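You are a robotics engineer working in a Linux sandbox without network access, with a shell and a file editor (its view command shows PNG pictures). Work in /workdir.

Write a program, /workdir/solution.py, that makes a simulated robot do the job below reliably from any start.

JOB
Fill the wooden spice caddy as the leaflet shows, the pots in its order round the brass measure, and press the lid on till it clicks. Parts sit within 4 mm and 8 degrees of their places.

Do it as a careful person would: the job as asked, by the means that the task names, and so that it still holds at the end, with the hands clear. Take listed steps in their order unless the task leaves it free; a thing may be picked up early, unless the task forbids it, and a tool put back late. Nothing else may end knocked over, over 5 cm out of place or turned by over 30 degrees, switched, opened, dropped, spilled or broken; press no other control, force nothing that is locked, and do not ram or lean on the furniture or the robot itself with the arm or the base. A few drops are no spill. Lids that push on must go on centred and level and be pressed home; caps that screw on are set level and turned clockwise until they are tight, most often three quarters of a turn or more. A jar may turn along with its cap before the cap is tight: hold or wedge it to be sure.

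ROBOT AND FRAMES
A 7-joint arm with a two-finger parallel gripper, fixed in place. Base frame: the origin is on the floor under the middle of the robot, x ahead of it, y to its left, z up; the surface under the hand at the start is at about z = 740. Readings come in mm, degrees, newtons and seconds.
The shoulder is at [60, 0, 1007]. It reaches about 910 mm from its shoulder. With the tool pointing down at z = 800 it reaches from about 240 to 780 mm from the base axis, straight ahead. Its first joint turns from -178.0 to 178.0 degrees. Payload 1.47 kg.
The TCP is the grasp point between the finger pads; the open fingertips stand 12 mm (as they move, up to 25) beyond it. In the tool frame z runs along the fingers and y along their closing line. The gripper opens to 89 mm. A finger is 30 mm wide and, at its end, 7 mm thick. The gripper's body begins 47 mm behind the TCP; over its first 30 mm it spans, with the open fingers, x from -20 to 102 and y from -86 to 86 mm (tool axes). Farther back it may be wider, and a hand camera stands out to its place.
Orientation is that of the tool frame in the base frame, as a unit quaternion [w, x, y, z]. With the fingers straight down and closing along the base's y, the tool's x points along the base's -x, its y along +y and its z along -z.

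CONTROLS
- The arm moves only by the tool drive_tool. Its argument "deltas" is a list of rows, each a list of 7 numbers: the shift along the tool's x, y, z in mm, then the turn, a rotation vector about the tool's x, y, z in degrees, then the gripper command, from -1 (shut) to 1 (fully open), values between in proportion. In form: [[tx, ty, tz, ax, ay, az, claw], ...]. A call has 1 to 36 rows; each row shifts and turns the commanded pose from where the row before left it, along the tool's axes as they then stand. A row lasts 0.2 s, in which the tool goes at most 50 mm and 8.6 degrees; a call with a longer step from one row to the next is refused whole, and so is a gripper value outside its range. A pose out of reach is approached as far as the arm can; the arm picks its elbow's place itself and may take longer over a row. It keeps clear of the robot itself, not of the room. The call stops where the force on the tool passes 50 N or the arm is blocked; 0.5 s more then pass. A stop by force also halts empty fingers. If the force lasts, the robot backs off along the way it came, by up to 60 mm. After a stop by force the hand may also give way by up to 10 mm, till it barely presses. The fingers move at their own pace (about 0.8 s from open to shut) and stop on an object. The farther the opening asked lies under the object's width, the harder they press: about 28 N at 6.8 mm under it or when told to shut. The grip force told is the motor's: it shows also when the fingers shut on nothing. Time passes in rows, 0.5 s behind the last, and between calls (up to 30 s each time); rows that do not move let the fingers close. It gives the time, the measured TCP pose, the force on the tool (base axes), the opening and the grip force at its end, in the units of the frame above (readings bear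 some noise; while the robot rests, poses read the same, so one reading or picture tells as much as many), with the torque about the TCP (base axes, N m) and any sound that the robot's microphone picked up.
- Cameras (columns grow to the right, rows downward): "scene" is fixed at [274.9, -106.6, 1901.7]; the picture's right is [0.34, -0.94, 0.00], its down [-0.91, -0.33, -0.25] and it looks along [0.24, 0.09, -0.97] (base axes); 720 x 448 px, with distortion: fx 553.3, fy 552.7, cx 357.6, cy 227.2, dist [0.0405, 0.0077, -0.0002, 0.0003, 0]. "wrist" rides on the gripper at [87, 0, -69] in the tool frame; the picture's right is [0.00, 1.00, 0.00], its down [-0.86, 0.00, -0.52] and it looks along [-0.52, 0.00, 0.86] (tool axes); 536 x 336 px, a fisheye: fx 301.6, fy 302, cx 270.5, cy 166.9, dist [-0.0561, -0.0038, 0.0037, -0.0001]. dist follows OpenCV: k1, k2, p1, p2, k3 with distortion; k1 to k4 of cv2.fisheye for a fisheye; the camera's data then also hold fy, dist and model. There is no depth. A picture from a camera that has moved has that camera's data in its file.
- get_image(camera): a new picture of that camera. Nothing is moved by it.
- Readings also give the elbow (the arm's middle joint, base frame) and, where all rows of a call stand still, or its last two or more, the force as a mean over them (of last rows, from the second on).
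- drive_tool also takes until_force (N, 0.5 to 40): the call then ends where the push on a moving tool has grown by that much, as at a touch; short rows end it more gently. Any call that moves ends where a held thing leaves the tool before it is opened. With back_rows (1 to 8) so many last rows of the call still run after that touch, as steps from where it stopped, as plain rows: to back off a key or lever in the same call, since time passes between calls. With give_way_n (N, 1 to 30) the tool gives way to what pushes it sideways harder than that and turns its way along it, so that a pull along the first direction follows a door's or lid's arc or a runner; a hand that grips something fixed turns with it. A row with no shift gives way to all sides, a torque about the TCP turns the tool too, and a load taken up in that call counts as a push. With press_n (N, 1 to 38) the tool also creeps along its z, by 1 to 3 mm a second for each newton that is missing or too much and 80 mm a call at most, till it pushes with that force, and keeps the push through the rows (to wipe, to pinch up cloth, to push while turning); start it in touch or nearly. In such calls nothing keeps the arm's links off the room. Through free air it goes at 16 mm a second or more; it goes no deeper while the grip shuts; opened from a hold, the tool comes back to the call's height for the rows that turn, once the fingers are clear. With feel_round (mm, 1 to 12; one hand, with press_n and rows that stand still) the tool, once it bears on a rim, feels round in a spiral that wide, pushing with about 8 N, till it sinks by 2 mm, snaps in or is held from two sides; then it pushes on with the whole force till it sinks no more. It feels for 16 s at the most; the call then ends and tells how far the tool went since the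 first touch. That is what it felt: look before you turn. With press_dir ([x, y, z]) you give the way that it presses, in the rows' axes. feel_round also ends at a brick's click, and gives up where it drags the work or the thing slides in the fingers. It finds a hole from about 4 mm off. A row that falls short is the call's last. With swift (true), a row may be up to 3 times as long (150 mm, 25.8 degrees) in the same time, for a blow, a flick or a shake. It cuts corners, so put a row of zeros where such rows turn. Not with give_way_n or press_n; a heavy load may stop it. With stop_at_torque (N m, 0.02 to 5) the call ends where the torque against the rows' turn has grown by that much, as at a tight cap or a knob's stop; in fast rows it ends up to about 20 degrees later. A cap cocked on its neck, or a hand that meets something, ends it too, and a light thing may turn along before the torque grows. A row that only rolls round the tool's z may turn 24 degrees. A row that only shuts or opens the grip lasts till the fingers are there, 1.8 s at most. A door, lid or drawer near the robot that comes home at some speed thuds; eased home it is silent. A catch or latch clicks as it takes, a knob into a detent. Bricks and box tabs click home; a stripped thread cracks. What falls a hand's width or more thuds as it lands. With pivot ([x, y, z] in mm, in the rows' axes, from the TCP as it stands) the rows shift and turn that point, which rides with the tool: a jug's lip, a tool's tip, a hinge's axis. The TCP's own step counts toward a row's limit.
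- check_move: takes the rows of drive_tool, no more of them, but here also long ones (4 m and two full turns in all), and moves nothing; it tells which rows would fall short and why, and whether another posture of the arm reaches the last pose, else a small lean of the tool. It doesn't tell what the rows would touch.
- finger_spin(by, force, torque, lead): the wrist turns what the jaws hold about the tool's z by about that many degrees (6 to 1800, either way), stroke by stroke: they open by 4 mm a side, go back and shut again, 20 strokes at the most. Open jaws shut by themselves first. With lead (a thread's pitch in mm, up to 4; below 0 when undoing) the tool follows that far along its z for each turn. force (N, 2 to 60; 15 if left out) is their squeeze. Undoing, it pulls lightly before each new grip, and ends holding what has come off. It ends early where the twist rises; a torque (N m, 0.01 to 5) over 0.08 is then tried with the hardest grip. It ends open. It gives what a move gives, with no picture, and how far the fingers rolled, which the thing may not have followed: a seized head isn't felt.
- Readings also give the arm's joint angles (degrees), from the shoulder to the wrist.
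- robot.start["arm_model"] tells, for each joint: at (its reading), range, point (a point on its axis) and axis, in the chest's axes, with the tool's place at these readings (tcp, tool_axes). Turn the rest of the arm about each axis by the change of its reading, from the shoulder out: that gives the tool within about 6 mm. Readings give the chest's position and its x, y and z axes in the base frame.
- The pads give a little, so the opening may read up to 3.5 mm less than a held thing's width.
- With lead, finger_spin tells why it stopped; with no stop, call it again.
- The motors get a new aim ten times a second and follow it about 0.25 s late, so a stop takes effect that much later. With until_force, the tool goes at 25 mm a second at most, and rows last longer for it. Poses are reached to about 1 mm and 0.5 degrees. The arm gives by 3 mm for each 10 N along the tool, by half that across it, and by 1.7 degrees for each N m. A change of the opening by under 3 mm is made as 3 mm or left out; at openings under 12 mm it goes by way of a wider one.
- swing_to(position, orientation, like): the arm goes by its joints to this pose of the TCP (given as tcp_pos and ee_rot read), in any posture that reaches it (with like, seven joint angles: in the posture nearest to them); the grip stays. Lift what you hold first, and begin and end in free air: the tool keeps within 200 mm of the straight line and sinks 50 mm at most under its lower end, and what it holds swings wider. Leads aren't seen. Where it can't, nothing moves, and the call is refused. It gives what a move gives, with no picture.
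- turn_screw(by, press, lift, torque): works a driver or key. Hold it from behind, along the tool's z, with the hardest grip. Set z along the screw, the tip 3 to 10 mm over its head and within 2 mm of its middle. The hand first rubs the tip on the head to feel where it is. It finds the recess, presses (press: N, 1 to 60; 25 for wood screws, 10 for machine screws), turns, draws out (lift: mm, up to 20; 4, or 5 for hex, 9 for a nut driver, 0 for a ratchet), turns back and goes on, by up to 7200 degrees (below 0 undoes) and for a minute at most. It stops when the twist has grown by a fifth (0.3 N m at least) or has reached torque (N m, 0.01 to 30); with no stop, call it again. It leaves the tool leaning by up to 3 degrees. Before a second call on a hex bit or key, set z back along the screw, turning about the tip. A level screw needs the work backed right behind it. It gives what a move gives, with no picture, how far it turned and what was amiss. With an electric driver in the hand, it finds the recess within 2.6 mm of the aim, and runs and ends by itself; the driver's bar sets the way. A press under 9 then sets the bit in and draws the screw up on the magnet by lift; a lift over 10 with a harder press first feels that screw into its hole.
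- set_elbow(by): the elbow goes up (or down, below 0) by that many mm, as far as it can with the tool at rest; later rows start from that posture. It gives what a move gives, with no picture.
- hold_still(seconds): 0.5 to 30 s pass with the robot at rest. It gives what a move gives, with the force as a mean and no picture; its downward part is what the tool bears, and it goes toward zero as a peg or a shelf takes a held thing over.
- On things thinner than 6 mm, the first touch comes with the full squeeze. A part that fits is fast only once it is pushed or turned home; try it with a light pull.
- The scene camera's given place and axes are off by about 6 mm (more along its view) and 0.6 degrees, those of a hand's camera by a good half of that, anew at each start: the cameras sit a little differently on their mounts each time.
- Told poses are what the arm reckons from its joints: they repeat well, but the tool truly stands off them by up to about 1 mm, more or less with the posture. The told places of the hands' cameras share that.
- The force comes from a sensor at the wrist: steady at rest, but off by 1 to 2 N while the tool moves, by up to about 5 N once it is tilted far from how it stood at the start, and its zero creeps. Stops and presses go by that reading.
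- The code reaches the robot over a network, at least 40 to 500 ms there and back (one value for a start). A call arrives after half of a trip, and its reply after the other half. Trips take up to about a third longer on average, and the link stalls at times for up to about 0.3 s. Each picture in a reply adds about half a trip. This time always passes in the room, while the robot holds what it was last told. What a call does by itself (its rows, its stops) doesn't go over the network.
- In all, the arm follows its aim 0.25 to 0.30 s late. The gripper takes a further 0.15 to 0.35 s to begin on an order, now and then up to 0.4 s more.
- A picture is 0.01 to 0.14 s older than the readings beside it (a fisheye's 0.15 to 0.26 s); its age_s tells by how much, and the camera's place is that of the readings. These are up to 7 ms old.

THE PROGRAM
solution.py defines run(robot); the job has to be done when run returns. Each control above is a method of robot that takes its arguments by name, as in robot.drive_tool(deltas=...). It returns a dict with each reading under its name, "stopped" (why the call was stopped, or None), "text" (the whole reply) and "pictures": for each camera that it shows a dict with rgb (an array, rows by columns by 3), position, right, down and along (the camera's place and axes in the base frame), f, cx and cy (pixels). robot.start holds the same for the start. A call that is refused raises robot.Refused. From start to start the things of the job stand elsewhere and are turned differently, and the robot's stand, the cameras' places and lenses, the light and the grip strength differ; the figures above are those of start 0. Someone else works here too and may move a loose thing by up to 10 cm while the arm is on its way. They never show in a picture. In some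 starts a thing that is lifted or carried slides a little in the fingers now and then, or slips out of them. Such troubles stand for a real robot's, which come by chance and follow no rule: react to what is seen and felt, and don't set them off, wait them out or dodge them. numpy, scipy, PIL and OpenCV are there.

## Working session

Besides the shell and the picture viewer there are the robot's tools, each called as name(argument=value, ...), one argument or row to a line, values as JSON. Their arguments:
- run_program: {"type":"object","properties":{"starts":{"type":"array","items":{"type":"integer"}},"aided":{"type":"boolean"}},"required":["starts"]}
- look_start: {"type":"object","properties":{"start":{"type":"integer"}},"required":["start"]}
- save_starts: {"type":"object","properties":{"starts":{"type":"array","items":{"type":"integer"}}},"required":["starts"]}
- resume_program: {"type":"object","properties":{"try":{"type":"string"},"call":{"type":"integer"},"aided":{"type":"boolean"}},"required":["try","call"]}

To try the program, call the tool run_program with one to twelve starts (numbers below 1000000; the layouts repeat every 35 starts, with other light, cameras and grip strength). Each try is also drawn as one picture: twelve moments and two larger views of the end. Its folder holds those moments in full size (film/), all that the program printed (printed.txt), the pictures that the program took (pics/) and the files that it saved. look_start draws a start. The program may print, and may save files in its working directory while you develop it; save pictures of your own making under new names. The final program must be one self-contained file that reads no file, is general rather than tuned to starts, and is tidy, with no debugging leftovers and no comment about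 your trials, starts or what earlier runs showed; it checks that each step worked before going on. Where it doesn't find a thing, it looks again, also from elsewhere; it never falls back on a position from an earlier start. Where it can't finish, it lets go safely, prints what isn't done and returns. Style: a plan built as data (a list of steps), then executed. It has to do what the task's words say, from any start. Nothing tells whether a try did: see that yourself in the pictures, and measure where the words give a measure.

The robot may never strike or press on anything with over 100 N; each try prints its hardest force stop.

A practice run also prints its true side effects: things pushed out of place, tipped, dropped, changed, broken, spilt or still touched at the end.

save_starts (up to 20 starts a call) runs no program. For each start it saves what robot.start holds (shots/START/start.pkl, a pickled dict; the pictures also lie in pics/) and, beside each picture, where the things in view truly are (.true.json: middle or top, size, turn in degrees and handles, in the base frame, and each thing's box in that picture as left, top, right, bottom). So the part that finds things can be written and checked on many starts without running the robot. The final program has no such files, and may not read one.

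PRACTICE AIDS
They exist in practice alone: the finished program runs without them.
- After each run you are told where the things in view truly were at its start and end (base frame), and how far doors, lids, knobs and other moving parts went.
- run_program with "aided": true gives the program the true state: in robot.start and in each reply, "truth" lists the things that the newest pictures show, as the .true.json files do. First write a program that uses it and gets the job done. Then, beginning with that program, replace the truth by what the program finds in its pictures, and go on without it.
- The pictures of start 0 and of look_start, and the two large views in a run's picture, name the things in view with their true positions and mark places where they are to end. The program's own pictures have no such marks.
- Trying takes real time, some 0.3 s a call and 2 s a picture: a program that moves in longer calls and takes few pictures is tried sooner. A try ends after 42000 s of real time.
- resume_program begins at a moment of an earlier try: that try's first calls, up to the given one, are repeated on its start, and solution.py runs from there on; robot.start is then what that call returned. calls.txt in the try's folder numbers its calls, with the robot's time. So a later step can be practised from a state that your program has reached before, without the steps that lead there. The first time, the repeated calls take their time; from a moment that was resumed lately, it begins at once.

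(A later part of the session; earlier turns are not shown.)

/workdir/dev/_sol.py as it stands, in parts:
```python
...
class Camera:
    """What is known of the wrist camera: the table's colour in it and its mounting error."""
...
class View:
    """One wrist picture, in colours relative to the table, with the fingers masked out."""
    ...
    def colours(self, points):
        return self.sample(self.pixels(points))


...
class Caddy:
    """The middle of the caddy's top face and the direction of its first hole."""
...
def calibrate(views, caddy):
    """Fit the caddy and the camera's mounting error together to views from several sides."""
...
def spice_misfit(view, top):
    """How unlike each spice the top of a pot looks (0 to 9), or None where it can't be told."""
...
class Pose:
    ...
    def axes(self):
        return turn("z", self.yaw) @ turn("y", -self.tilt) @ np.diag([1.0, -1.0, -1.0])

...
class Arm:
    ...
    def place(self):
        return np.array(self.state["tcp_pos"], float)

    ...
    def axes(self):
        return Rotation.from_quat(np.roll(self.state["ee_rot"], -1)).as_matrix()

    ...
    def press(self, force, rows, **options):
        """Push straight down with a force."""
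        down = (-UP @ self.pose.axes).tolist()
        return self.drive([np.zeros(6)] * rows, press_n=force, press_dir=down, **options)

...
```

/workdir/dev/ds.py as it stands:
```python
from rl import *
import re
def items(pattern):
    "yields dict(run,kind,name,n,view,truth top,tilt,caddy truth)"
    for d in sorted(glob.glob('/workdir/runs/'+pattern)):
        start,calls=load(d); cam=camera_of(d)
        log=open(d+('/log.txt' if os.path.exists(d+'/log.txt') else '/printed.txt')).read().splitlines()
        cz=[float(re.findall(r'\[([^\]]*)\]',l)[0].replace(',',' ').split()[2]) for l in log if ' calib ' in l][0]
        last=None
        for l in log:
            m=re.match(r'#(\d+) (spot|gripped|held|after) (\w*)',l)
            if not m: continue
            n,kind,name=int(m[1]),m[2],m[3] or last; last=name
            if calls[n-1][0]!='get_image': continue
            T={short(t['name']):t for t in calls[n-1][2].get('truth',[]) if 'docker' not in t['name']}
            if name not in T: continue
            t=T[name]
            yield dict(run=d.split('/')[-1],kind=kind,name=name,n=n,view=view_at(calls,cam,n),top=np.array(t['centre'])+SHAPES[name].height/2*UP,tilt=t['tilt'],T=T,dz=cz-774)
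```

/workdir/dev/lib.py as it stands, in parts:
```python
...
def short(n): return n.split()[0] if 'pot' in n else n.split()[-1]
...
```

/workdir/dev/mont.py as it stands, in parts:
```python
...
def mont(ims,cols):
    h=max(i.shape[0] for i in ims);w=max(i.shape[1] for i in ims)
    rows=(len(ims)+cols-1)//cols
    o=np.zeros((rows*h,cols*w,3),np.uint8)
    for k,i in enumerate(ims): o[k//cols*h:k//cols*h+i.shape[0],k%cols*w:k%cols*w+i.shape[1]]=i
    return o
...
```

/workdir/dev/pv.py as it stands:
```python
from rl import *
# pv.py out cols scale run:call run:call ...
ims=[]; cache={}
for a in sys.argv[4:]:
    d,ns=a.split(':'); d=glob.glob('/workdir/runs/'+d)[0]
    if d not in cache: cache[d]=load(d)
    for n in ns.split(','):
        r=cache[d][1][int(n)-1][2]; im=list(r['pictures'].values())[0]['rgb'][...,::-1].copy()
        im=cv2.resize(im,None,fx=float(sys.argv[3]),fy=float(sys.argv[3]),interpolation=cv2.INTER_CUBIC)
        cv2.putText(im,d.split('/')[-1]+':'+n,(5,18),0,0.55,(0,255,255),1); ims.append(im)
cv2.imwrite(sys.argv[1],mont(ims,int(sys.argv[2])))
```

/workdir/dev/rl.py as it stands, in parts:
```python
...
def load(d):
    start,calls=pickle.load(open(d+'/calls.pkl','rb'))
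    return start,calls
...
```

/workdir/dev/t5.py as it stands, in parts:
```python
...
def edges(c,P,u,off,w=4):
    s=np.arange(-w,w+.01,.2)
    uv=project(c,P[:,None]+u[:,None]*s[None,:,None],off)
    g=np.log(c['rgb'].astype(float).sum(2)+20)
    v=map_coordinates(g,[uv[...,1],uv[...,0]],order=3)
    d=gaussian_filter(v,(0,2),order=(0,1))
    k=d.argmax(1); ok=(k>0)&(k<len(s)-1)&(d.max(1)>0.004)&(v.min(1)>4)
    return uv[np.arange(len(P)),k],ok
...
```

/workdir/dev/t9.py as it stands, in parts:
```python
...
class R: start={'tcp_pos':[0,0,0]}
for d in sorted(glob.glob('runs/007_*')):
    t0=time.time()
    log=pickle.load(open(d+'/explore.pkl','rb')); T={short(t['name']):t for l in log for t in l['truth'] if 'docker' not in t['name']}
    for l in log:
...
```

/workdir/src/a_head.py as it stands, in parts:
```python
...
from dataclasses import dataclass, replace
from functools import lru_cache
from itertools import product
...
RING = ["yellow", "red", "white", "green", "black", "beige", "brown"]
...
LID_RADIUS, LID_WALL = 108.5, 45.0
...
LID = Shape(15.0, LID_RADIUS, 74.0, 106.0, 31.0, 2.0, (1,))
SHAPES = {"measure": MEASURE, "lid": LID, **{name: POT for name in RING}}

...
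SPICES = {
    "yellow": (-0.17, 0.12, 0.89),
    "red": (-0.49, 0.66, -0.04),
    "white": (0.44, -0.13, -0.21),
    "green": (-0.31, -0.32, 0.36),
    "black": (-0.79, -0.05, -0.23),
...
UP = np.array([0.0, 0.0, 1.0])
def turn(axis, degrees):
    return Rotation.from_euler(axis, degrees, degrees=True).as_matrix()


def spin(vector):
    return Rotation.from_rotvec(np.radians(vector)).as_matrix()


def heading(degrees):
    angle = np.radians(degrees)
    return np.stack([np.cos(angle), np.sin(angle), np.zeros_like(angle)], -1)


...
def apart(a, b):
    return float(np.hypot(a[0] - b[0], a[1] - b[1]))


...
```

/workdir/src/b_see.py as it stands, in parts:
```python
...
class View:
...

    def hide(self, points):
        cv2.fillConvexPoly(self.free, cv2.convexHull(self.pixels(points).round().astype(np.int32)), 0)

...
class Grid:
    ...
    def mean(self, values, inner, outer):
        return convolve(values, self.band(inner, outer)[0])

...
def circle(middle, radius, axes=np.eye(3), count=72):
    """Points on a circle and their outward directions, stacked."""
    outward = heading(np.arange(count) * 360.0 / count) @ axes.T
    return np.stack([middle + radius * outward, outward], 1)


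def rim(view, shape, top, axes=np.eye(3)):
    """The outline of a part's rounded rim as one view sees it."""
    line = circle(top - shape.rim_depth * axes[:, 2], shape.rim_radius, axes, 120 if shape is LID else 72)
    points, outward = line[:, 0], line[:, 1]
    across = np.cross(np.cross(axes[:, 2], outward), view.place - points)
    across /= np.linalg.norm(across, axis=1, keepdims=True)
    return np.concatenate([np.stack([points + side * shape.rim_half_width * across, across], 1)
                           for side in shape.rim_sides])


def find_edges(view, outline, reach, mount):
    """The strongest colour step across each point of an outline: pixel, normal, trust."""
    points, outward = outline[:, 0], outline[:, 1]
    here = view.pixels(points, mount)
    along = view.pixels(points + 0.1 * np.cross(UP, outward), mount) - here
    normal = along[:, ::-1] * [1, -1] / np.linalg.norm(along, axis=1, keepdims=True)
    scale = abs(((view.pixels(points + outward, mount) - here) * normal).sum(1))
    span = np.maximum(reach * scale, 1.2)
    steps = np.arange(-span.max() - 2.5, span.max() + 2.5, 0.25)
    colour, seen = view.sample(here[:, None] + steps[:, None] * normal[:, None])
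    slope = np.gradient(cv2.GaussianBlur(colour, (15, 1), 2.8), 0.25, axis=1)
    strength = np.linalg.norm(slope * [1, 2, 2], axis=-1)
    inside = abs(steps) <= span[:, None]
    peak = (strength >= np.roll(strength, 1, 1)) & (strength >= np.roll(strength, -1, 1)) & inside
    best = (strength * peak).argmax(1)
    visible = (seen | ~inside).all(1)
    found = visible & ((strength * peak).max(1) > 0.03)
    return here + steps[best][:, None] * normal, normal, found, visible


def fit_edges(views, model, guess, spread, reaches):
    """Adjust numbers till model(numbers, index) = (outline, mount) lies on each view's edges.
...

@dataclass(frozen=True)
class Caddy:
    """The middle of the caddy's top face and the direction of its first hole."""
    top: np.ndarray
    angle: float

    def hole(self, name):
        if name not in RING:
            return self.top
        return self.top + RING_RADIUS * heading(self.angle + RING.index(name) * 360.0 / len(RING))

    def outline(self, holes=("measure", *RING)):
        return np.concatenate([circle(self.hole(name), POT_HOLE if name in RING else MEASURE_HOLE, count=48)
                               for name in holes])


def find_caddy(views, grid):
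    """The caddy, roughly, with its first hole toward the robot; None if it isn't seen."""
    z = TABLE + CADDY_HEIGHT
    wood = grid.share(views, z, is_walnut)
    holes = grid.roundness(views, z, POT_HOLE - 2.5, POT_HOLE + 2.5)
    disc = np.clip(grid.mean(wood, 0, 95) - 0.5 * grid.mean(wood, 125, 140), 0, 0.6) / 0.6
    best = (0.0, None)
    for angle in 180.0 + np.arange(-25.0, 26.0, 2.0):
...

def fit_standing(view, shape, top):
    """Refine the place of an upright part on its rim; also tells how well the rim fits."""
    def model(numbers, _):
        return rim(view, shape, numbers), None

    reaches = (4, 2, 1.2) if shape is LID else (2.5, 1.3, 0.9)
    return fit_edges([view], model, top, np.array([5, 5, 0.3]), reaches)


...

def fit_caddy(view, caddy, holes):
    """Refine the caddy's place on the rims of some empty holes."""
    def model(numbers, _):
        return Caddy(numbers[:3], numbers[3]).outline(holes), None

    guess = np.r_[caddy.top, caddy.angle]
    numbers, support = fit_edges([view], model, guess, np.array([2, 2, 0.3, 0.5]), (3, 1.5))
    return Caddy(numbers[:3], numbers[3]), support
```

View /workdir/viz/a.png

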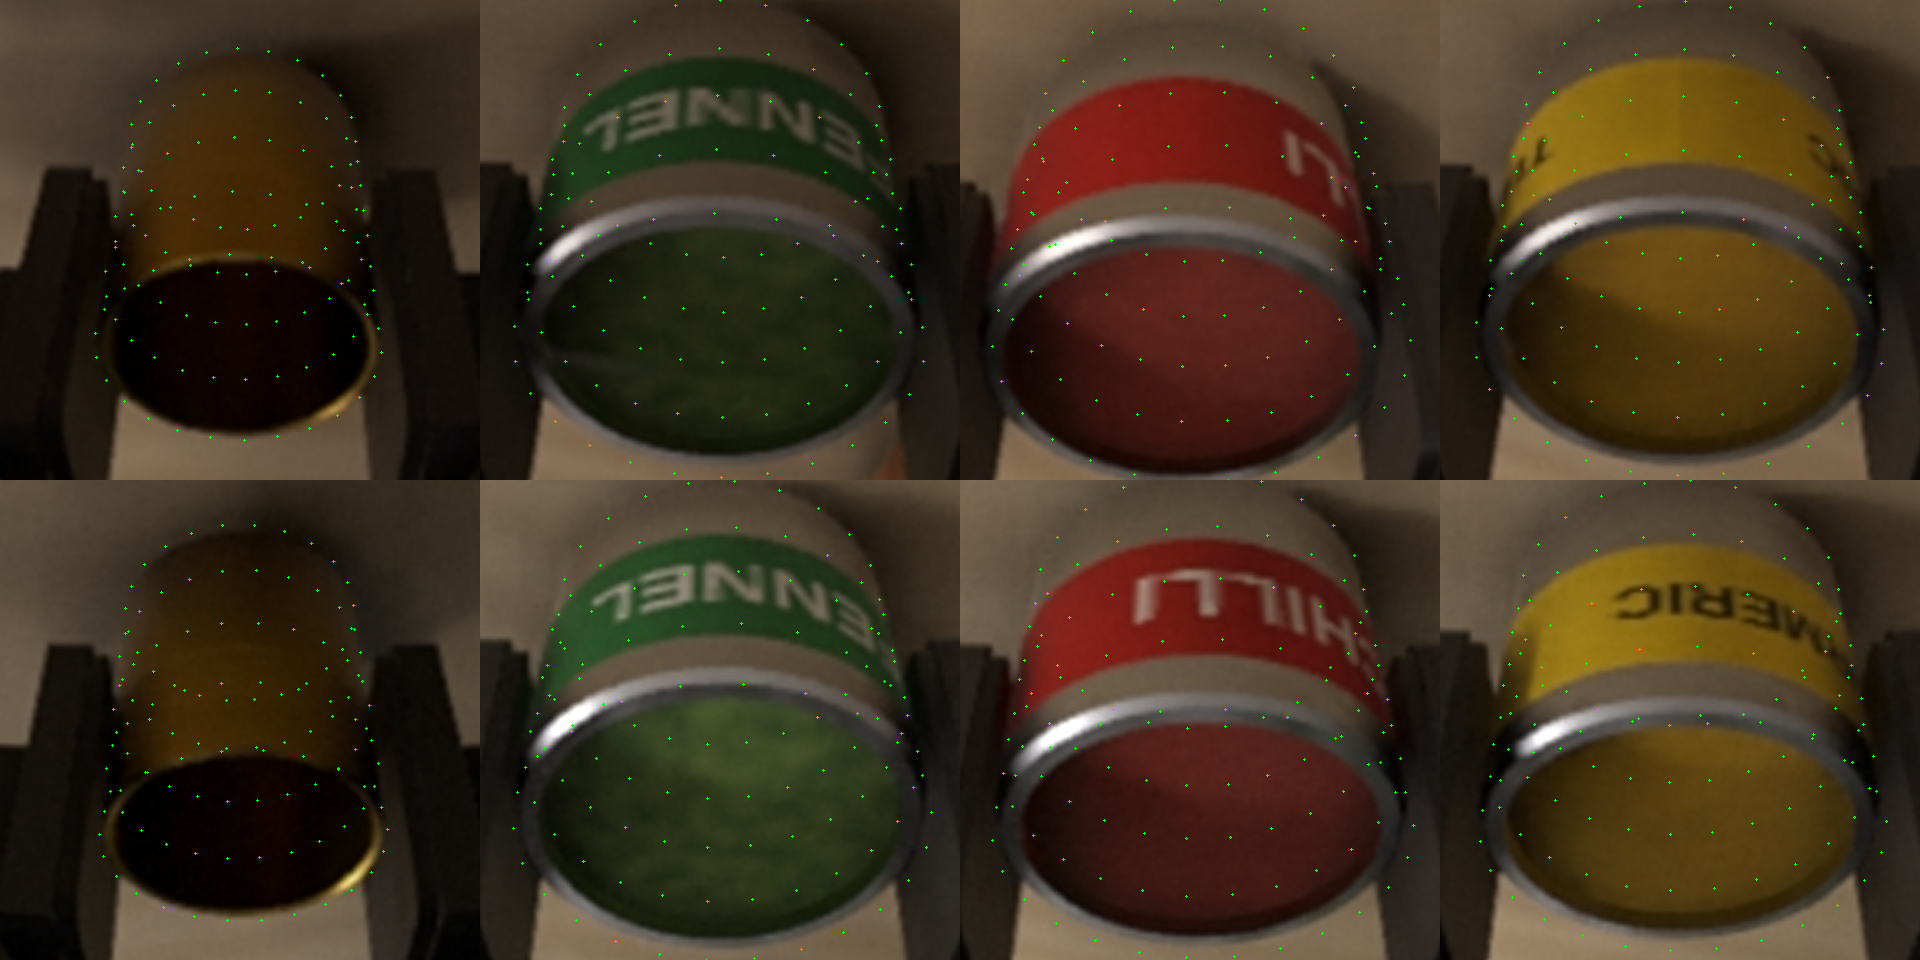

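```bash
cd /workdir; python3 - <<'EOF'
p='src/a_head.py'; s=open(p).read()
a=s.index('@dataclass(frozen=True)\nclass Shape'); b=s.index('SHAPES = {')
s=s[:a]+'''@dataclass(frozen=True)
class Edge:
    """A circle that shows on a part; a rounded edge seems to lie `bulge` outside its core."""
    radius: float
    depth: float
    bulge: float = 0.0
    on_wall: bool = False


@dataclass(frozen=True)
class Shape:
    """A round part, and the edges by which it is located in pictures."""
    grip_radius: float
    radius: float
    height: float
    edges: tuple


POT = Shape(23.0, 23.0, 42.0, (Edge(20.3, 0.2), Edge(21.3, 1.7, 1.7),
                               Edge(23.0, 7.0, on_wall=True), Edge(23.0, 27.0, on_wall=True)))
MEASURE = Shape(16.0, 16.0, 40.0, (Edge(15.2, 0.7, -0.8), Edge(15.2, 0.7, 0.8), Edge(16.0, 39.0, on_wall=True)))
LID = Shape(15.0, LID_RADIUS, 74.0, (Edge(106.0, 31.0, 2.0), Edge(97.0, 30.0)))
'''+s[b:]
open(p,'w').write(s)

p='src/b_see.py'; s=open(p).read()
a=s.index('def rim(view'); b=s.index('def find_edges')
s=s[:a]+'''def outline_of(view, shape, top, axes=np.eye(3)):
    """The edges of a part as one view sees them; those on its wall show on the near side only."""
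    lines = []
    for edge in shape.edges:
        line = circle(top - edge.depth * axes[:, 2], edge.radius, axes, 120 if shape is LID else 72)
        points, outward = line[:, 0], line[:, 1]
        across = np.cross(np.cross(axes[:, 2], outward), view.place - points)
        across /= np.linalg.norm(across, axis=1, keepdims=True)
        line = np.stack([points + edge.bulge * across, across], 1)
        if edge.on_wall:
            toward = view.place - view.tcp
            nearest = round(np.arctan2(toward[1], toward[0]) / (2 * np.pi) * len(line))
            line = np.roll(line, 11 - nearest, axis=0)[:23]
        lines.append(line)
    return np.concatenate(lines)


def pixel_normals(view, outline, mount=None):
    """The pixels of an outline, and the unit vectors across it."""
    here = view.pixels(outline[:, 0], mount)
    along = view.pixels(outline[:, 0] + 0.1 * np.cross(UP, outline[:, 1]), mount) - here
    return here, along[:, ::-1] * [1, -1] / np.linalg.norm(along, axis=1, keepdims=True)


def edge_scores(view, outline, shifts):
    """For each shift of an outline, how well it runs along edges in a view."""
    _, normal = pixel_normals(view, outline)
    pixels = view.pixels(outline[:, 0] + shifts[:, None]).astype(np.float32)
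    field = cv2.remap(view.edge_field, pixels, None, cv2.INTER_LINEAR)
    across, down = normal.T
    return (field[..., 0] * (across ** 2 - down ** 2) + field[..., 1] * 2 * across * down).mean(1)


'''+s[b:]
s=s.replace('''    here = view.pixels(points, mount)
    along = view.pixels(points + 0.1 * np.cross(UP, outward), mount) - here
    normal = along[:, ::-1] * [1, -1] / np.linalg.norm(along, axis=1, keepdims=True)
    scale''','''    here, normal = pixel_normals(view, outline, mount)
    scale''')
s=s.replace('''    def hide(self, points):''','''    @cached_property
    def edge_field(self):
        """Each pixel's edge direction as (cos, sin) of its doubled angle, longest on sharp edges."""
        dy, dx = np.gradient(cv2.GaussianBlur(self.colour * np.float32([1, 2, 2]), (0, 0), 0.8), axis=(0, 1))
        xx, yy, xy = (dx * dx).sum(-1), (dy * dy).sum(-1), (dx * dy).sum(-1)
        scale = self.free / (0.5 * (xx + yy) + cv2.GaussianBlur(xx + yy, (0, 0), 2.0) + 0.03 ** 2)
        return np.dstack([(xx - yy) * scale, 2 * xy * scale]).astype(np.float32)

    def hide(self, points):''')
a=s.index('def fit_standing'); b=s.index('def fit_caddy')
s=s[:a]+'''def lattice(directions, spans, steps):
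    """Shifts that fill a box whose sides run along some directions."""
    ticks = [step * np.arange(-round(span / step), round(span / step) + 1) for span, step in zip(spans, steps)]
    return np.array(list(product(*ticks))) @ np.array(directions)


def fit_standing(view, shape, top, span=4.0):
    """Refine the place of an upright part; also tells how well its edges fit."""
    shifts = lattice(np.eye(3)[:2], (span, span), (0.4, 0.4))
    top = top + shifts[edge_scores(view, outline_of(view, shape, top), shifts).argmax()]
    return fit_edges([view], lambda numbers, _: (outline_of(view, shape, numbers), None),
                     top, np.array([2, 2, 0.1]), (0.8, 0.5))


def fit_held(view, shape, top, lean, span=8.0):
    """Find a held part near a place and a lean about the fingers' closing line."""
    closing = view.tool_axes[:, 1]
    sight = (top - view.place) / np.linalg.norm(top - view.place)
    shifts = lattice([sight, np.cross(sight, closing), closing], (span, span, 0.6), (1.5, 0.5, 0.6))

    def model(numbers, _):
        return outline_of(view, shape, numbers[:3], spin(numbers[3] * closing)), None

    options = []
    for angle in lean + np.arange(-1.5 * span, 1.5 * span + 1, 1.5 if shape is LID else 3.0):
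        scores = edge_scores(view, model(np.r_[top, angle], 0)[0], shifts)
        options.append((scores.max(), *(top + shifts[scores.argmax()]), angle))
    numbers, support = fit_edges([view], model, np.array(max(options)[1:]), np.array([2, 2, 2, 3]), (0.8, 0.5, 0.5))
    return numbers[:3], numbers[3], support


'''+s[b:]
open(p,'w').write(s)
p='src/a_head.py'; s=open(p).read()
s=s.replace("from functools import lru_cache","from functools import cached_property, lru_cache")
open(p,'w').write(s)
EOF
cat > dev/t13.py <<'EOF'
from ds import *
# bundle adjustment of the edge model
kind=sys.argv[1]; sh0={'pot':POT,'measure':MEASURE,'lid':LID}[kind]
I=[i for i in items('01[3-9]_start*') if SHAPES[i['name']] is sh0 and i['kind'] in('gripped','spot','after') and i['tilt']==0]
if kind=='pot': I=I[::2]
print(len(I))
E=np.array([[e.radius,e.depth,e.bulge] for e in sh0.edges])
def mk(E):
    s=replace(sh0,edges=tuple(replace(e,radius=p[0],depth=p[1],bulge=p[2]) for e,p in zip(sh0.edges,E)))
    if kind=='lid': _sol.LID=s
    return s
for it,reach in enumerate((1.3,0.9,0.7,0.5,0.5)):
    sh=mk(E); A=[];b=[]; sup=[]; err=[]
    for i in I:
        v=i['view']; t0=i['top']+i['dz']*UP
        top,s=fit_standing(v,sh,t0,2.0); sup.append(s); err.append((top-t0)@turn('z',np.degrees(np.arctan2(*(v.place-v.tcp)[1::-1]))))
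        o=outline_of(v,sh,top); px,nrm,found,vis=find_edges(v,o,reach*(2 if kind=='lid' else 1),None)
        f=lambda E,t:((px-v.pixels(outline_of(v,mk(E),t)[:,0]))*nrm).sum(1)[found]
        r=f(E,top); w=1/np.sqrt(1+(r/0.6)**2)
        JE=np.array([(f(E+0.01*np.eye(E.size)[k].reshape(E.shape),top)-r)/0.01 for k in range(E.size)]).T*w[:,None]
        Jt=np.array([(f(E,top+0.01*np.eye(3)[k])-r)/0.01 for k in range(3)]).T*w[:,None]
        # per-view pose with a prior from the truth
        JE=np.r_[JE,np.zeros((3,E.size))]; k=1.5; Jt=np.r_[Jt,k*np.eye(3)]; r=np.r_[r*w,k*(top-t0)]
        P=np.eye(len(r))-Jt@np.linalg.pinv(Jt); A.append(P@JE); b.append(P@r)
    prior=np.array([[300 if e.on_wall and kind=='pot' else 3,3,300 if e.bulge==0 else 3] for e in sh0.edges]).ravel()
    A=np.r_[np.concatenate(A),np.diag(prior)]; b=np.r_[np.concatenate(b),np.zeros(E.size)]
    E=E-np.linalg.lstsq(A,b,rcond=None)[0].reshape(E.shape)
    print(it,'support',np.mean(sup).round(2),np.min(sup).round(2),E.round(2).tolist())
err=np.array(err)
for k in('spot','gripped','after'):
    m=np.array([i['kind']==k for i in I]); print(k,err[m].mean(0),err[m].std(0),np.array(sup)[m].mean())
EOF
time python3 dev/t13.py pot; python3 dev/t13.py measure; python3 dev/t13.py lid
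```

```text
55
0 support 0.57 0.4 [[19.88, 0.16, -0.0], [21.79, 1.38, 1.05], [23.0, 6.55, -0.0], [23.0, 26.26, -0.0]]
1 support 0.77 0.54 [[19.7, 0.05, -0.0], [21.94, 1.16, 0.85], [23.0, 6.32, -0.0], [23.0, 25.87, -0.0]]
2 support 0.81 0.54 [[19.64, -0.04, -0.0], [22.03, 1.02, 0.74], [23.0, 6.19, -0.0], [23.0, 25.65, -0.0]]
3 support 0.81 0.52 [[19.61, -0.1, -0.0], [22.11, 0.95, 0.67], [23.0, 6.12, -0.0], [23.0, 25.53, -0.0]]
4 support 0.81 0.54 [[19.6, -0.14, -0.0], [22.16, 0.9, 0.62], [23.0, 6.08, -0.0], [23.0, 25.46, -0.0]]
spot [-0.22 -0.1   0.  ] [0.36 1.06 0.05] 0.8082499999999999
gripped [-0.02 -0.27 -0.02] [0.45 0.79 0.1 ] 0.7974848629584032
after [-0.23 -0.09  0.01] [0.45 0.78 0.05] 0.81125
18
0 support 0.58 0.52 [[14.86, 0.35, -0.47], [15.68, 0.61, 0.21], [15.87, 38.58, -0.0]]
1 support 0.63 0.53 [[14.62, 0.15, -0.27], [16.06, 0.55, -0.2], [15.8, 38.3, -0.0]]
2 support 0.64 0.56 [[14.45, 0.05, -0.13], [16.26, 0.48, -0.44], [15.76, 38.1, -0.0]]
3 support 0.64 0.58 [[14.37, -0.03, -0.09], [16.39, 0.42, -0.6], [15.72, 37.97, -0.0]]
4 support 0.65 0.59 [[14.31, -0.08, -0.04], [16.47, 0.39, -0.7], [15.71, 37.89, -0.0]]
spot [ 0.18 -0.46 -0.01] [0.38 0.93 0.01] 0.6506591337099811
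gripped [-0.26 -0.28  0.01] [0.73 1.08 0.03] 0.624416270971627
after [-0.34 -0.16 -0.01] [0.29 0.95 0.02] 0.6610169491525424
12
real	0m17.987s
user	0m18.347s
sys	0m0.284s
Traceback (most recent call last):
  File "/workdir/dev/t13.py", line 13, in <module>
    sh=mk(E); A=[];b=[]; sup=[]; err=[]
  File "/workdir/dev/t13.py", line 10, in mk
    if kind=='lid': _sol.LID=s
                    ^^^^
NameError: name '_sol' is not defined
```

```bash
cd /workdir; sed -i 's/^from ds import \*$/from ds import *\nimport _sol/' dev/t13.py; python3 - <<'EOF'
p='/workdir/src/a_head.py'; s=open(p).read()
a=s.index('POT = Shape'); b=s.index('LID = Shape')
s=s[:a]+'''POT = Shape(23.0, 23.0, 42.0, (Edge(19.6, -0.1), Edge(22.15, 0.9, 0.62),
                               Edge(23.0, 6.1, on_wall=True), Edge(23.0, 25.5, on_wall=True)))
MEASURE = Shape(16.0, 16.0, 40.0, (Edge(14.3, -0.1), Edge(15.8, 0.3), Edge(15.7, 37.9, on_wall=True)))
'''+s[b:]
open(p,'w').write(s)
EOF
python3 dev/t13.py pot | tail -5; python3 dev/t13.py measure | tail -5; python3 dev/t13.py lid
```

```text
3 support 0.8 0.57 [[19.59, -0.17, -0.0], [22.15, 0.86, 0.62], [23.0, 6.04, -0.0], [23.0, 25.41, 0.0]]
4 support 0.8 0.57 [[19.59, -0.18, -0.0], [22.19, 0.85, 0.59], [23.0, 6.04, -0.0], [23.0, 25.4, 0.0]]
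spot [-0.18 -0.1   0.01] [0.36 1.06 0.05] 0.8102499999999999
gripped [ 0.05 -0.27 -0.03] [0.45 0.79 0.1 ] 0.794598249288385
after [-0.18 -0.09  0.01] [0.44 0.78 0.05] 0.8096875
3 support 0.67 0.57 [[14.43, -0.5, 0.0], [15.54, 0.5, -0.0], [15.73, 37.74, -0.0]]
4 support 0.68 0.58 [[14.46, -0.55, 0.0], [15.51, 0.51, -0.0], [15.76, 37.68, -0.0]]
spot [ 0.19 -0.1  -0.  ] [0.39 1.17 0.01] 0.699623352165725
gripped [-0.1   0.03  0.01] [0.79 1.01 0.03] 0.6316056544153855
after [-0.27  0.13  0.01] [0.3  0.89 0.01] 0.7137476459510358
12Traceback (most recent call last):
  File "/workdir/dev/t13.py", line 20, in <module>
    r=f(E,top); w=1/np.sqrt(1+(r/0.6)**2)
  File "/workdir/dev/t13.py", line 19, in <lambda>
    f=lambda E,t:((px-v.pixels(outline_of(v,mk(E),t)[:,0]))*nrm).sum(1)[found]
                   ~~^~~~~~~~~~~~~~~~~~~~~~~~~~~~~~~~~~~~~
ValueError: operands could not be broadcast together with shapes (144,2) (240,2) 
```

```bash
cd /workdir; sed -i 's/edge.radius, axes, 120 if shape is LID else 72)/edge.radius, axes, 144 if edge.radius > 50 else 72)/' src/b_see.py; python3 dev/t13.py lid; cat > dev/t14.py <<'EOF'
from ds import *
# consistency of in-hand fits
pat=sys.argv[1]
I=list(items(pat)); g=None
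for i in I:
    v=i['view']; sh=SHAPES[i['name']]; t0=i['top']+i['dz']*UP
    if i['kind']=='gripped':
        f,s=fit_standing(v,sh,t0); g=(f-v.tcp)@v.tool_axes
        t=time.time(); h,l,s2=fit_held(v,sh,f,0.0); t=time.time()-t
        txt=f"{i['run'][4:]:9s}{i['name']:8s} stand {(f-t0)@v.tool_axes} {s:.2f} y={g[1]:5.2f} free {(h-f)@v.tool_axes} {l:5.1f} {s2:.2f} {t:.1f}s"
    if i['kind']=='held':
        e=v.tcp+v.tool_axes@g; h,l,s=fit_held(v,sh,e,0.0)
        print(txt,f"| held {(h-e)@v.tool_axes} {l:5.1f} {s:.2f} tilt {i['tilt']}")
EOF
python3 dev/t14.py '013*'
```

```text
12
0 support 0.62 0.47 [[106.07, 30.74, 2.16], [96.47, 29.74, -0.0]]
1 support 0.76 0.67 [[106.05, 30.66, 2.37], [96.25, 29.74, -0.0]]
2 support 0.88 0.78 [[105.98, 30.64, 2.47], [96.19, 29.75, -0.0]]
3 support 0.89 0.77 [[105.89, 30.64, 2.56], [96.17, 29.77, -0.0]]
4 support 0.88 0.75 [[105.82, 30.66, 2.63], [96.17, 29.77, -0.0]]
spot [0.09 0.09 0.01] [0.38 0.91 0.24] 0.8782086153165279
gripped [ 0.   -0.24 -0.07] [0.32 0.76 0.12] 0.8493611916049937
after [-0.29  0.04  0.05] [0.42 0.73 0.13] 0.9212318893606041
start12  measure  stand [-0.27 -1.22  0.01] 0.62 y= 0.08 free [ 0.11  0.14 -0.16]   0.2 0.66 0.2s | held [ 0.21 -0.11 -0.2 ]   0.8 0.68 tilt 0
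start12  beige    stand [ 0.14 -0.66 -0.15] 0.78 y= 0.22 free [ 0.4  -0.03 -0.38]   0.2 0.80 0.2s | held [ 0.41  0.03 -0.41]   0.4 0.88 tilt 0
start12  black    stand [-0.21 -0.84 -0.  ] 0.86 y= 0.26 free [-0. -0.  0.]  -0.0 0.86 0.2s | held [ 0.14  0.03 -0.21]  -0.1 0.90 tilt 0
start12  green    stand [-0.44 -0.97 -0.04] 0.87 y= 0.27 free [ 0.04  0.01 -0.04]  -0.0 0.87 0.2s | held [ 0.1  -0.07 -0.18]  -0.3 0.87 tilt 0
start12  white    stand [ 0.24 -1.2  -0.11] 0.70 y= 0.08 free [ 0.3   0.05 -0.36]   0.2 0.71 0.2s | held [ 0.43  0.02 -0.58]   0.4 0.77 tilt 0
start12  brown    stand [-0.19 -1.29 -0.15] 0.90 y= 0.26 free [ 0.16 -0.01 -0.18]  -0.0 0.91 0.2s | held [ 0.45 -0.05 -0.47]   0.4 0.84 tilt 0
start12  red      stand [ 0.21 -0.42 -0.13] 0.87 y= 0.22 free [ 0.14  0.02 -0.16]  -0.1 0.88 0.2s | held [ 0.23 -0.06 -0.32]  -0.1 0.91 tilt 0
start12  yellow   stand [ 0.15 -0.58  0.04] 0.83 y= 0.23 free [-0.18  0.01  0.18]  -0.2 0.84 0.2s | held [-0.23  0.03  0.1 ]  -0.2 0.71 tilt 0
start12  lid      stand [-1.1  -0.74  0.06] 0.47 y= 0.23 free [-0.5   0.06 -0.83]  -0.1 0.63 0.5s | held [ 0.52 -0.27 -0.22]  -0.6 0.61 tilt 0
start2   measure  stand [-0.34  1.91  0.03] 0.60 y= 0.28 free [-0.76 -0.18  0.84]   0.7 0.63 0.2s | held [-0.61 -0.62  0.8 ]   0.7 0.69 tilt 0
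start2   beige    stand [-0.35  1.81 -0.04] 0.58 y=-0.10 free [ 0.91  0.17 -0.87]   0.6 0.66 0.2s | held [ 0.64  0.16 -0.68]   0.6 0.75 tilt 0
start2   black    stand [-0.53  1.13  0.05] 0.75 y= 0.05 free [-0.14  0.02  0.18]  -0.0 0.76 0.2s | held [-0.42  0.1   0.49]   0.3 0.67 tilt 0
start2   green    stand [-0.44  1.73 -0.2 ] 0.66 y=-0.01 free [ 0.09  0.02 -0.26]   0.7 0.69 0.2s | held [-0.24  0.05 -0.04]   1.2 0.56 tilt 0
start4   measure  stand [-0.72  0.18  0.02] 0.65 y= 0.15 free [-0.57 -0.29  0.66]   0.4 0.76 0.2s | held [-0.2  -0.39  0.3 ]   0.9 0.76 tilt 0
start4   beige    stand [-0.41 -0.67 -0.01] 0.83 y=-0.17 free [ 0.07 -0.01 -0.11]   0.3 0.82 0.2s | held [ 0.08  0.   -0.21]   0.6 0.84 tilt 0
start4   black    stand [-0.23  0.24  0.05] 0.89 y=-0.09 free [-0.09 -0.02  0.11]  -0.0 0.89 0.2s | held [ 0.05  0.02 -0.15]   0.2 0.87 tilt 0
start4   green    stand [-0.67  0.2   0.13] 0.91 y=-0.04 free [-0.23  0.    0.27]  -0.0 0.90 0.2s | held [-0.2  -0.02  0.15]  -0.3 0.87 tilt 0
start4   white    stand [-0.19 -0.03 -0.08] 0.79 y=-0.02 free [ 0.31  0.02 -0.37]   0.4 0.81 0.2s | held [ 0.25 -0.16 -0.32]   0.4 0.73 tilt 0
start4   brown    stand [-0.31 -0.45 -0.02] 0.92 y=-0.11 free [-0.12 -0.    0.15]  -0.3 0.92 0.2s | held [-0.17  0.05  0.17]   0.2 0.92 tilt 0
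start4   red      stand [-1.05 -0.28  0.1 ] 0.91 y= 0.28 free [-0.18 -0.02  0.21]  -0.1 0.91 0.2s | held [-0.13 -0.14  0.07]   0.0 0.91 tilt 0
start4   yellow   stand [-0.73  0.01  0.13] 0.91 y= 0.06 free [-0.32 -0.02  0.35]  -0.3 0.94 0.2s | held [-0.34 -0.2   0.35]   0.1 0.66 tilt 0
start4   lid      stand [-1.06  0.66 -0.16] 0.60 y= 0.10 free [ 0.12 -0.1  -0.15]  -0.1 0.63 0.4s | held [0.86 0.04 0.53]  -0.3 0.62 tilt 0
start5   measure  stand [1.14 0.64 0.05] 0.60 y= 0.46 free [-1.05 -0.22  1.01]   0.7 0.74 0.2s | held [-0.9  -0.28  0.86]   0.9 0.75 tilt 0
start5   beige    stand [0.68 0.48 0.03] 0.86 y= 0.40 free [ 0.17 -0.01 -0.17]   0.4 0.87 0.2s | held [ 0.33 -0.   -0.33]   0.7 0.90 tilt 0
start5   black    stand [0.89 0.63 0.1 ] 0.88 y= 0.31 free [-0.23 -0.    0.29]   0.1 0.90 0.2s | held [-0.26  0.06  0.36]   0.2 0.89 tilt 0
start5   green    stand [0.04 0.48 0.07] 0.91 y= 0.39 free [-0.17  0.01  0.17]  -0.2 0.91 0.2s | held [-0.07 -0.04 -0.05]  -0.1 0.85 tilt 0
start5   white    stand [0.3  0.61 0.01] 0.66 y= 0.28 free [ 0.03 -0.05 -0.12]   0.5 0.66 0.2s | held [ 0.13 -0.02 -0.23]   0.6 0.76 tilt 0
start5   brown    stand [0.33 0.77 0.2 ] 0.91 y= 0.22 free [-0.28 -0.02  0.3 ]  -0.0 0.92 0.2s | held [-0.3   0.02  0.27]   0.3 0.88 tilt 0
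start5   red      stand [0.46 0.77 0.27] 0.82 y= 0.35 free [-0.62 -0.06  0.66]   0.1 0.89 0.2s | held [-0.49 -0.14  0.45]   0.4 0.89 tilt 0
start5   yellow   stand [0.45 0.15 0.23] 0.80 y= 0.49 free [-0.72  0.01  0.71]   0.1 0.83 0.2s | held [-0.64 -0.17  0.58]   0.3 0.76 tilt 0
start5   lid      stand [-0.72  1.14 -0.29] 0.62 y= 0.30 free [-0.35  0.   -0.46]   0.3 0.63 0.5s | held [-0.24  0.21 -0.32]  -0.1 0.61 tilt 0
start6   measure  stand [ 0.37  1.13 -0.  ] 0.64 y= 0.09 free [ 0.09 -0.03 -0.06]  -0.2 0.64 0.2s | held [-0.13 -0.14  0.05]  -0.1 0.72 tilt 0
start6   beige    stand [ 0.5   0.43 -0.03] 0.84 y= 0.09 free [ 0.13  0.02 -0.12]   0.1 0.84 0.2s | held [ 0.15  0.01 -0.16]   0.1 0.90 tilt 0
start6   black    stand [0.37 0.81 0.03] 0.91 y= 0.05 free [-0.05  0.    0.06]  -0.1 0.92 0.2s | held [-0.04 -0.01  0.  ]   0.2 0.93 tilt 0
start6   green    stand [ 0.07  0.48 -0.01] 0.92 y= 0.07 free [-0.01  0.    0.  ]  -0.1 0.92 0.2s | held [ 0.08 -0.12 -0.08]  -0.0 0.81 tilt 0
start6   white    stand [ 0.17  0.31 -0.07] 0.87 y= 0.04 free [ 0.18 -0.01 -0.21]   0.2 0.83 0.2s | held [ 0.22 -0.01 -0.22]   0.4 0.84 tilt 0
start6   brown    stand [0.01 0.22 0.05] 0.93 y= 0.16 free [-0.02  0.01  0.02]   0.1 0.93 0.2s | held [-0.05  0.    0.05]   0.3 0.93 tilt 0
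start6   red      stand [-0.33  0.64  0.06] 0.93 y=-0.02 free [-0.07 -0.01  0.07]  -0.0 0.93 0.2s | held [-0.06  0.02  0.03]   0.2 0.93 tilt 0
start6   yellow   stand [ 0.17 -0.19  0.11] 0.88 y=-0.10 free [-0.3   0.03  0.29]  -0.1 0.86 0.2s | held [-0.79  0.04  0.82]  -0.9 0.72 tilt 0
start6   lid      stand [-0.96  0.47 -0.22] 0.68 y= 0.18 free [-0.32 -0.09 -0.31]   0.2 0.71 0.5s | held [ 0.08  0.57 -0.31]  -0.2 0.62 tilt 0
start8   measure  stand [-1.02  0.28 -0.01] 0.65 y= 0.34 free [-0.08 -0.08  0.03]   0.3 0.64 0.2s | held [ 0.06 -0.23 -0.01]   0.5 0.64 tilt 0
start8   beige    stand [-0.75  0.16 -0.17] 0.79 y= 0.33 free [ 0.68  0.01 -0.69]   0.2 0.83 0.2s | held [ 0.78  0.03 -0.75]   0.5 0.87 tilt 0
```

```bash
cd /workdir; python3 - <<'EOF'
p='/workdir/src/a_head.py'; s=open(p).read()
s=s.replace("(Edge(106.0, 31.0, 2.0), Edge(97.0, 30.0))","(Edge(105.85, 30.65, 2.6), Edge(96.2, 29.75))")
s=s.replace("(Edge(14.3, -0.1), Edge(15.8, 0.3), Edge(15.7, 37.9, on_wall=True))","(Edge(14.4, -0.3), Edge(15.6, 0.5), Edge(15.7, 37.8, on_wall=True))")
open(p,'w').write(s)
EOF
cat > dev/t15.py <<'EOF'
from ds import *
# colour samples of tops and labels in far and near views
rows=[]; tiles={n:[] for n in RING}
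def add(v,name,top,tag):
    px=v.pixels(top[None])[0]
    if not(15<px[0]<520 and 15<px[1]<320) or not v.free[int(px[1]),int(px[0])]: return
    disc=np.array([circle(top,r,count=24)[:,0] for r in (2,4,8,12,16)]); c,seen=v.colours(disc)
    raw=cv2.remap(v.lens['rgb'],v.pixels(disc).astype(np.float32),None,cv2.INTER_LINEAR)
    rim,_=v.colours(circle(top,21.)[None,:,0])
    to=np.degrees(np.arctan2(*(v.place-top)[1::-1])); steep=np.degrees(np.arctan2(apart(v.place,top),v.place[2]-top[2]))
    wall=np.array([top+23*heading(to+np.arange(-40,41,8.))-d*UP for d in(10,13,16,19,22)]); w,ws=v.colours(wall)
    rows.append(dict(name=name,tag=tag,c=c.reshape(-1,3),raw=raw.reshape(-1,3),rim=np.median(rim[0,:,0]),w=w.reshape(-1,3),steep=steep,dist=np.linalg.norm(v.place-top),mis=spice_misfit(v,top)))
    r=int(40*300/np.linalg.norm(v.place-top)); im=cv2.getRectSubPix(v.lens['rgb'],(2*r,2*r),tuple(map(float,px)))
    rows[-1]['im']=cv2.resize(im[...,::-1],(64,64),interpolation=cv2.INTER_CUBIC)
for d in sorted(glob.glob('runs/007_*')):
    log=pickle.load(open(d+'/explore.pkl','rb')); T={short(t['name']):t for l in log for t in l['truth'] if 'docker' not in t['name']}
    cam=Camera(); V=lambda tag:[View(l['pictures']['wrist'],cam,89) for l in log if l['tag']==tag and 'wrist' in l['pictures']]
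    sv=V('survey'); cal=V('cal')
    c,m,sup=calibrate(cal+sv[2:],Caddy(np.r_[T['caddy']['centre'][:2],774.],T['caddy']['yaw']-90)); cam.mount=m
    for v in V('survey')+V('cal'):
        for n in RING: add(v,n,np.r_[T[n]['centre'][:2],782.],'far')
for i in items('01[3-9]*'):
    if i['kind']=='spot':
        for n in RING:
            if n in i['T'] and i['T'][n]['centre'][2]<770 and apart(i['T'][n]['centre'],i['top'])<150: add(i['view'],n,np.r_[i['T'][n]['centre'][:2],782.],'near')
    if i['kind']=='gripped' and i['name'] in RING: add(i['view'],i['name'],i['top'],'hand')
pickle.dump(rows,open('dev/colours.pkl','wb'))
bad=[r for r in rows if r['mis'] is None or list(SPICES)[int(np.argmin(r['mis']))]!=r['name'] or r['mis'].min()>4]
print(len(rows),len(bad))
ims=[]
for r in bad[:120]:
    im=cv2.resize(r['im'],(96,96)); cv2.putText(im,r['name'][:5]+r['tag'][0],(1,10),0,0.4,(0,255,255),1); cv2.putText(im,'None' if r['mis'] is None else list(SPICES)[int(np.argmin(r['mis']))][:5]+'%.1f'%r['mis'].min(),(1,92),0,0.4,(0,255,0),1); ims.append(im)
cv2.imwrite('viz/a.png',mont(ims,15))
for n in RING:
    for tag in('far','near','hand'):
        R=[r for r in rows if r['name']==n and r['tag']==tag]; W=np.array([np.median(r['w'],0) for r in R if r['steep']>22]); C=np.array([np.median(r['c'],0) for r in R if r['rim']<0.3])
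        print(n,tag,len(R),'top',np.median(C,0),C.std(0),'wall',np.median(W,0),W.std(0))
EOF
python3 dev/t15.py
```

```text
473 49
yellow far 57 top [-0.15  0.12  0.89] [0.11 0.05 0.22] wall [-0.78  0.11  0.95] [0.28 0.05 0.27]
yellow near 12 top [-0.17  0.12  0.93] [0.08 0.   0.03] wall [-0.4   0.09  1.08] [0.2  0.02 0.13]
yellow hand 4 top [-0.8   0.14  0.9 ] [0.02 0.   0.02] wall [-0.17  0.09  1.18] [0.03 0.01 0.04]
red far 52 top [-0.49  0.67 -0.03] [0.06 0.03 0.02] wall [-1.03  0.66  0.05] [0.29 0.23 0.07]
red near 12 top [-0.52  0.68 -0.02] [0.05 0.01 0.01] wall [-0.74  0.84 -0.03] [0.2  0.16 0.04]
red hand 4 top [-1.07  0.65  0.  ] [0.1  0.02 0.01] wall [-0.54  1.01 -0.02] [0.02 0.04 0.02]
white far 46 top [ 0.43 -0.13 -0.21] [0.04 0.   0.  ] wall [-0.2  -0.06 -0.1 ] [0.19 0.02 0.04]
white near 11 top [ 0.43 -0.12 -0.2 ] [0.05 0.   0.  ] wall [ 0.11 -0.06 -0.12] [0.12 0.01 0.03]
white hand 6 top [-0.06 -0.12 -0.19] [0.2  0.   0.01] wall [ 0.36 -0.07 -0.14] [0.04 0.01 0.01]
green far 50 top [-0.3  -0.32  0.35] [0.03 0.01 0.03] wall [-0.92 -0.35  0.32] [0.24 0.09 0.12]
green near 7 top [-0.34 -0.32  0.39] [0.06 0.01 0.02] wall [-0.45 -0.32  0.2 ] [0.08 0.17 0.1 ]
green hand 6 top [-0.81 -0.3   0.39] [0.21 0.02 0.06] wall [-0.42 -0.44  0.32] [0.08 0.11 0.09]
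black far 51 top [-0.76 -0.05 -0.22] [0.05 0.01 0.01] wall [-1.24  0.03  0.03] [0.25 0.03 0.08]
black near 8 top [-0.83 -0.04 -0.22] [0.09 0.01 0.01] wall [-0.91  0.   -0.05] [0.22 0.02 0.03]
black hand 6 top [-1.26 -0.07 -0.17] [0.08 0.01 0.01] wall [-0.82 -0.02 -0.09] [0.03 0.01 0.02]
beige far 59 top [ 0.09 -0.02  0.08] [0.04 0.   0.01] wall [-0.57  0.07  0.13] [0.2  0.03 0.06]
beige near 6 top [ 0.01 -0.02  0.1 ] [0.07 0.   0.  ] wall [-0.12  0.04  0.07] [0.1  0.01 0.03]
beige hand 6 top [-0.46 -0.    0.11] [0.04 0.   0.01] wall [-0.    0.04  0.07] [0.05 0.02 0.03]
brown far 50 top [-0.52  0.13  0.03] [0.19 0.04 0.04] wall [-1.04  0.18  0.19] [0.27 0.06 0.09]
brown near 15 top [-0.53  0.14  0.04] [0.05 0.01 0.01] wall [-0.68  0.21  0.13] [0.18 0.03 0.04]
brown hand 5 top [-0.85  0.12  0.04] [0.23 0.02 0.03] wall [-0.45  0.23  0.16] [0.03 0.01 0.01]
```

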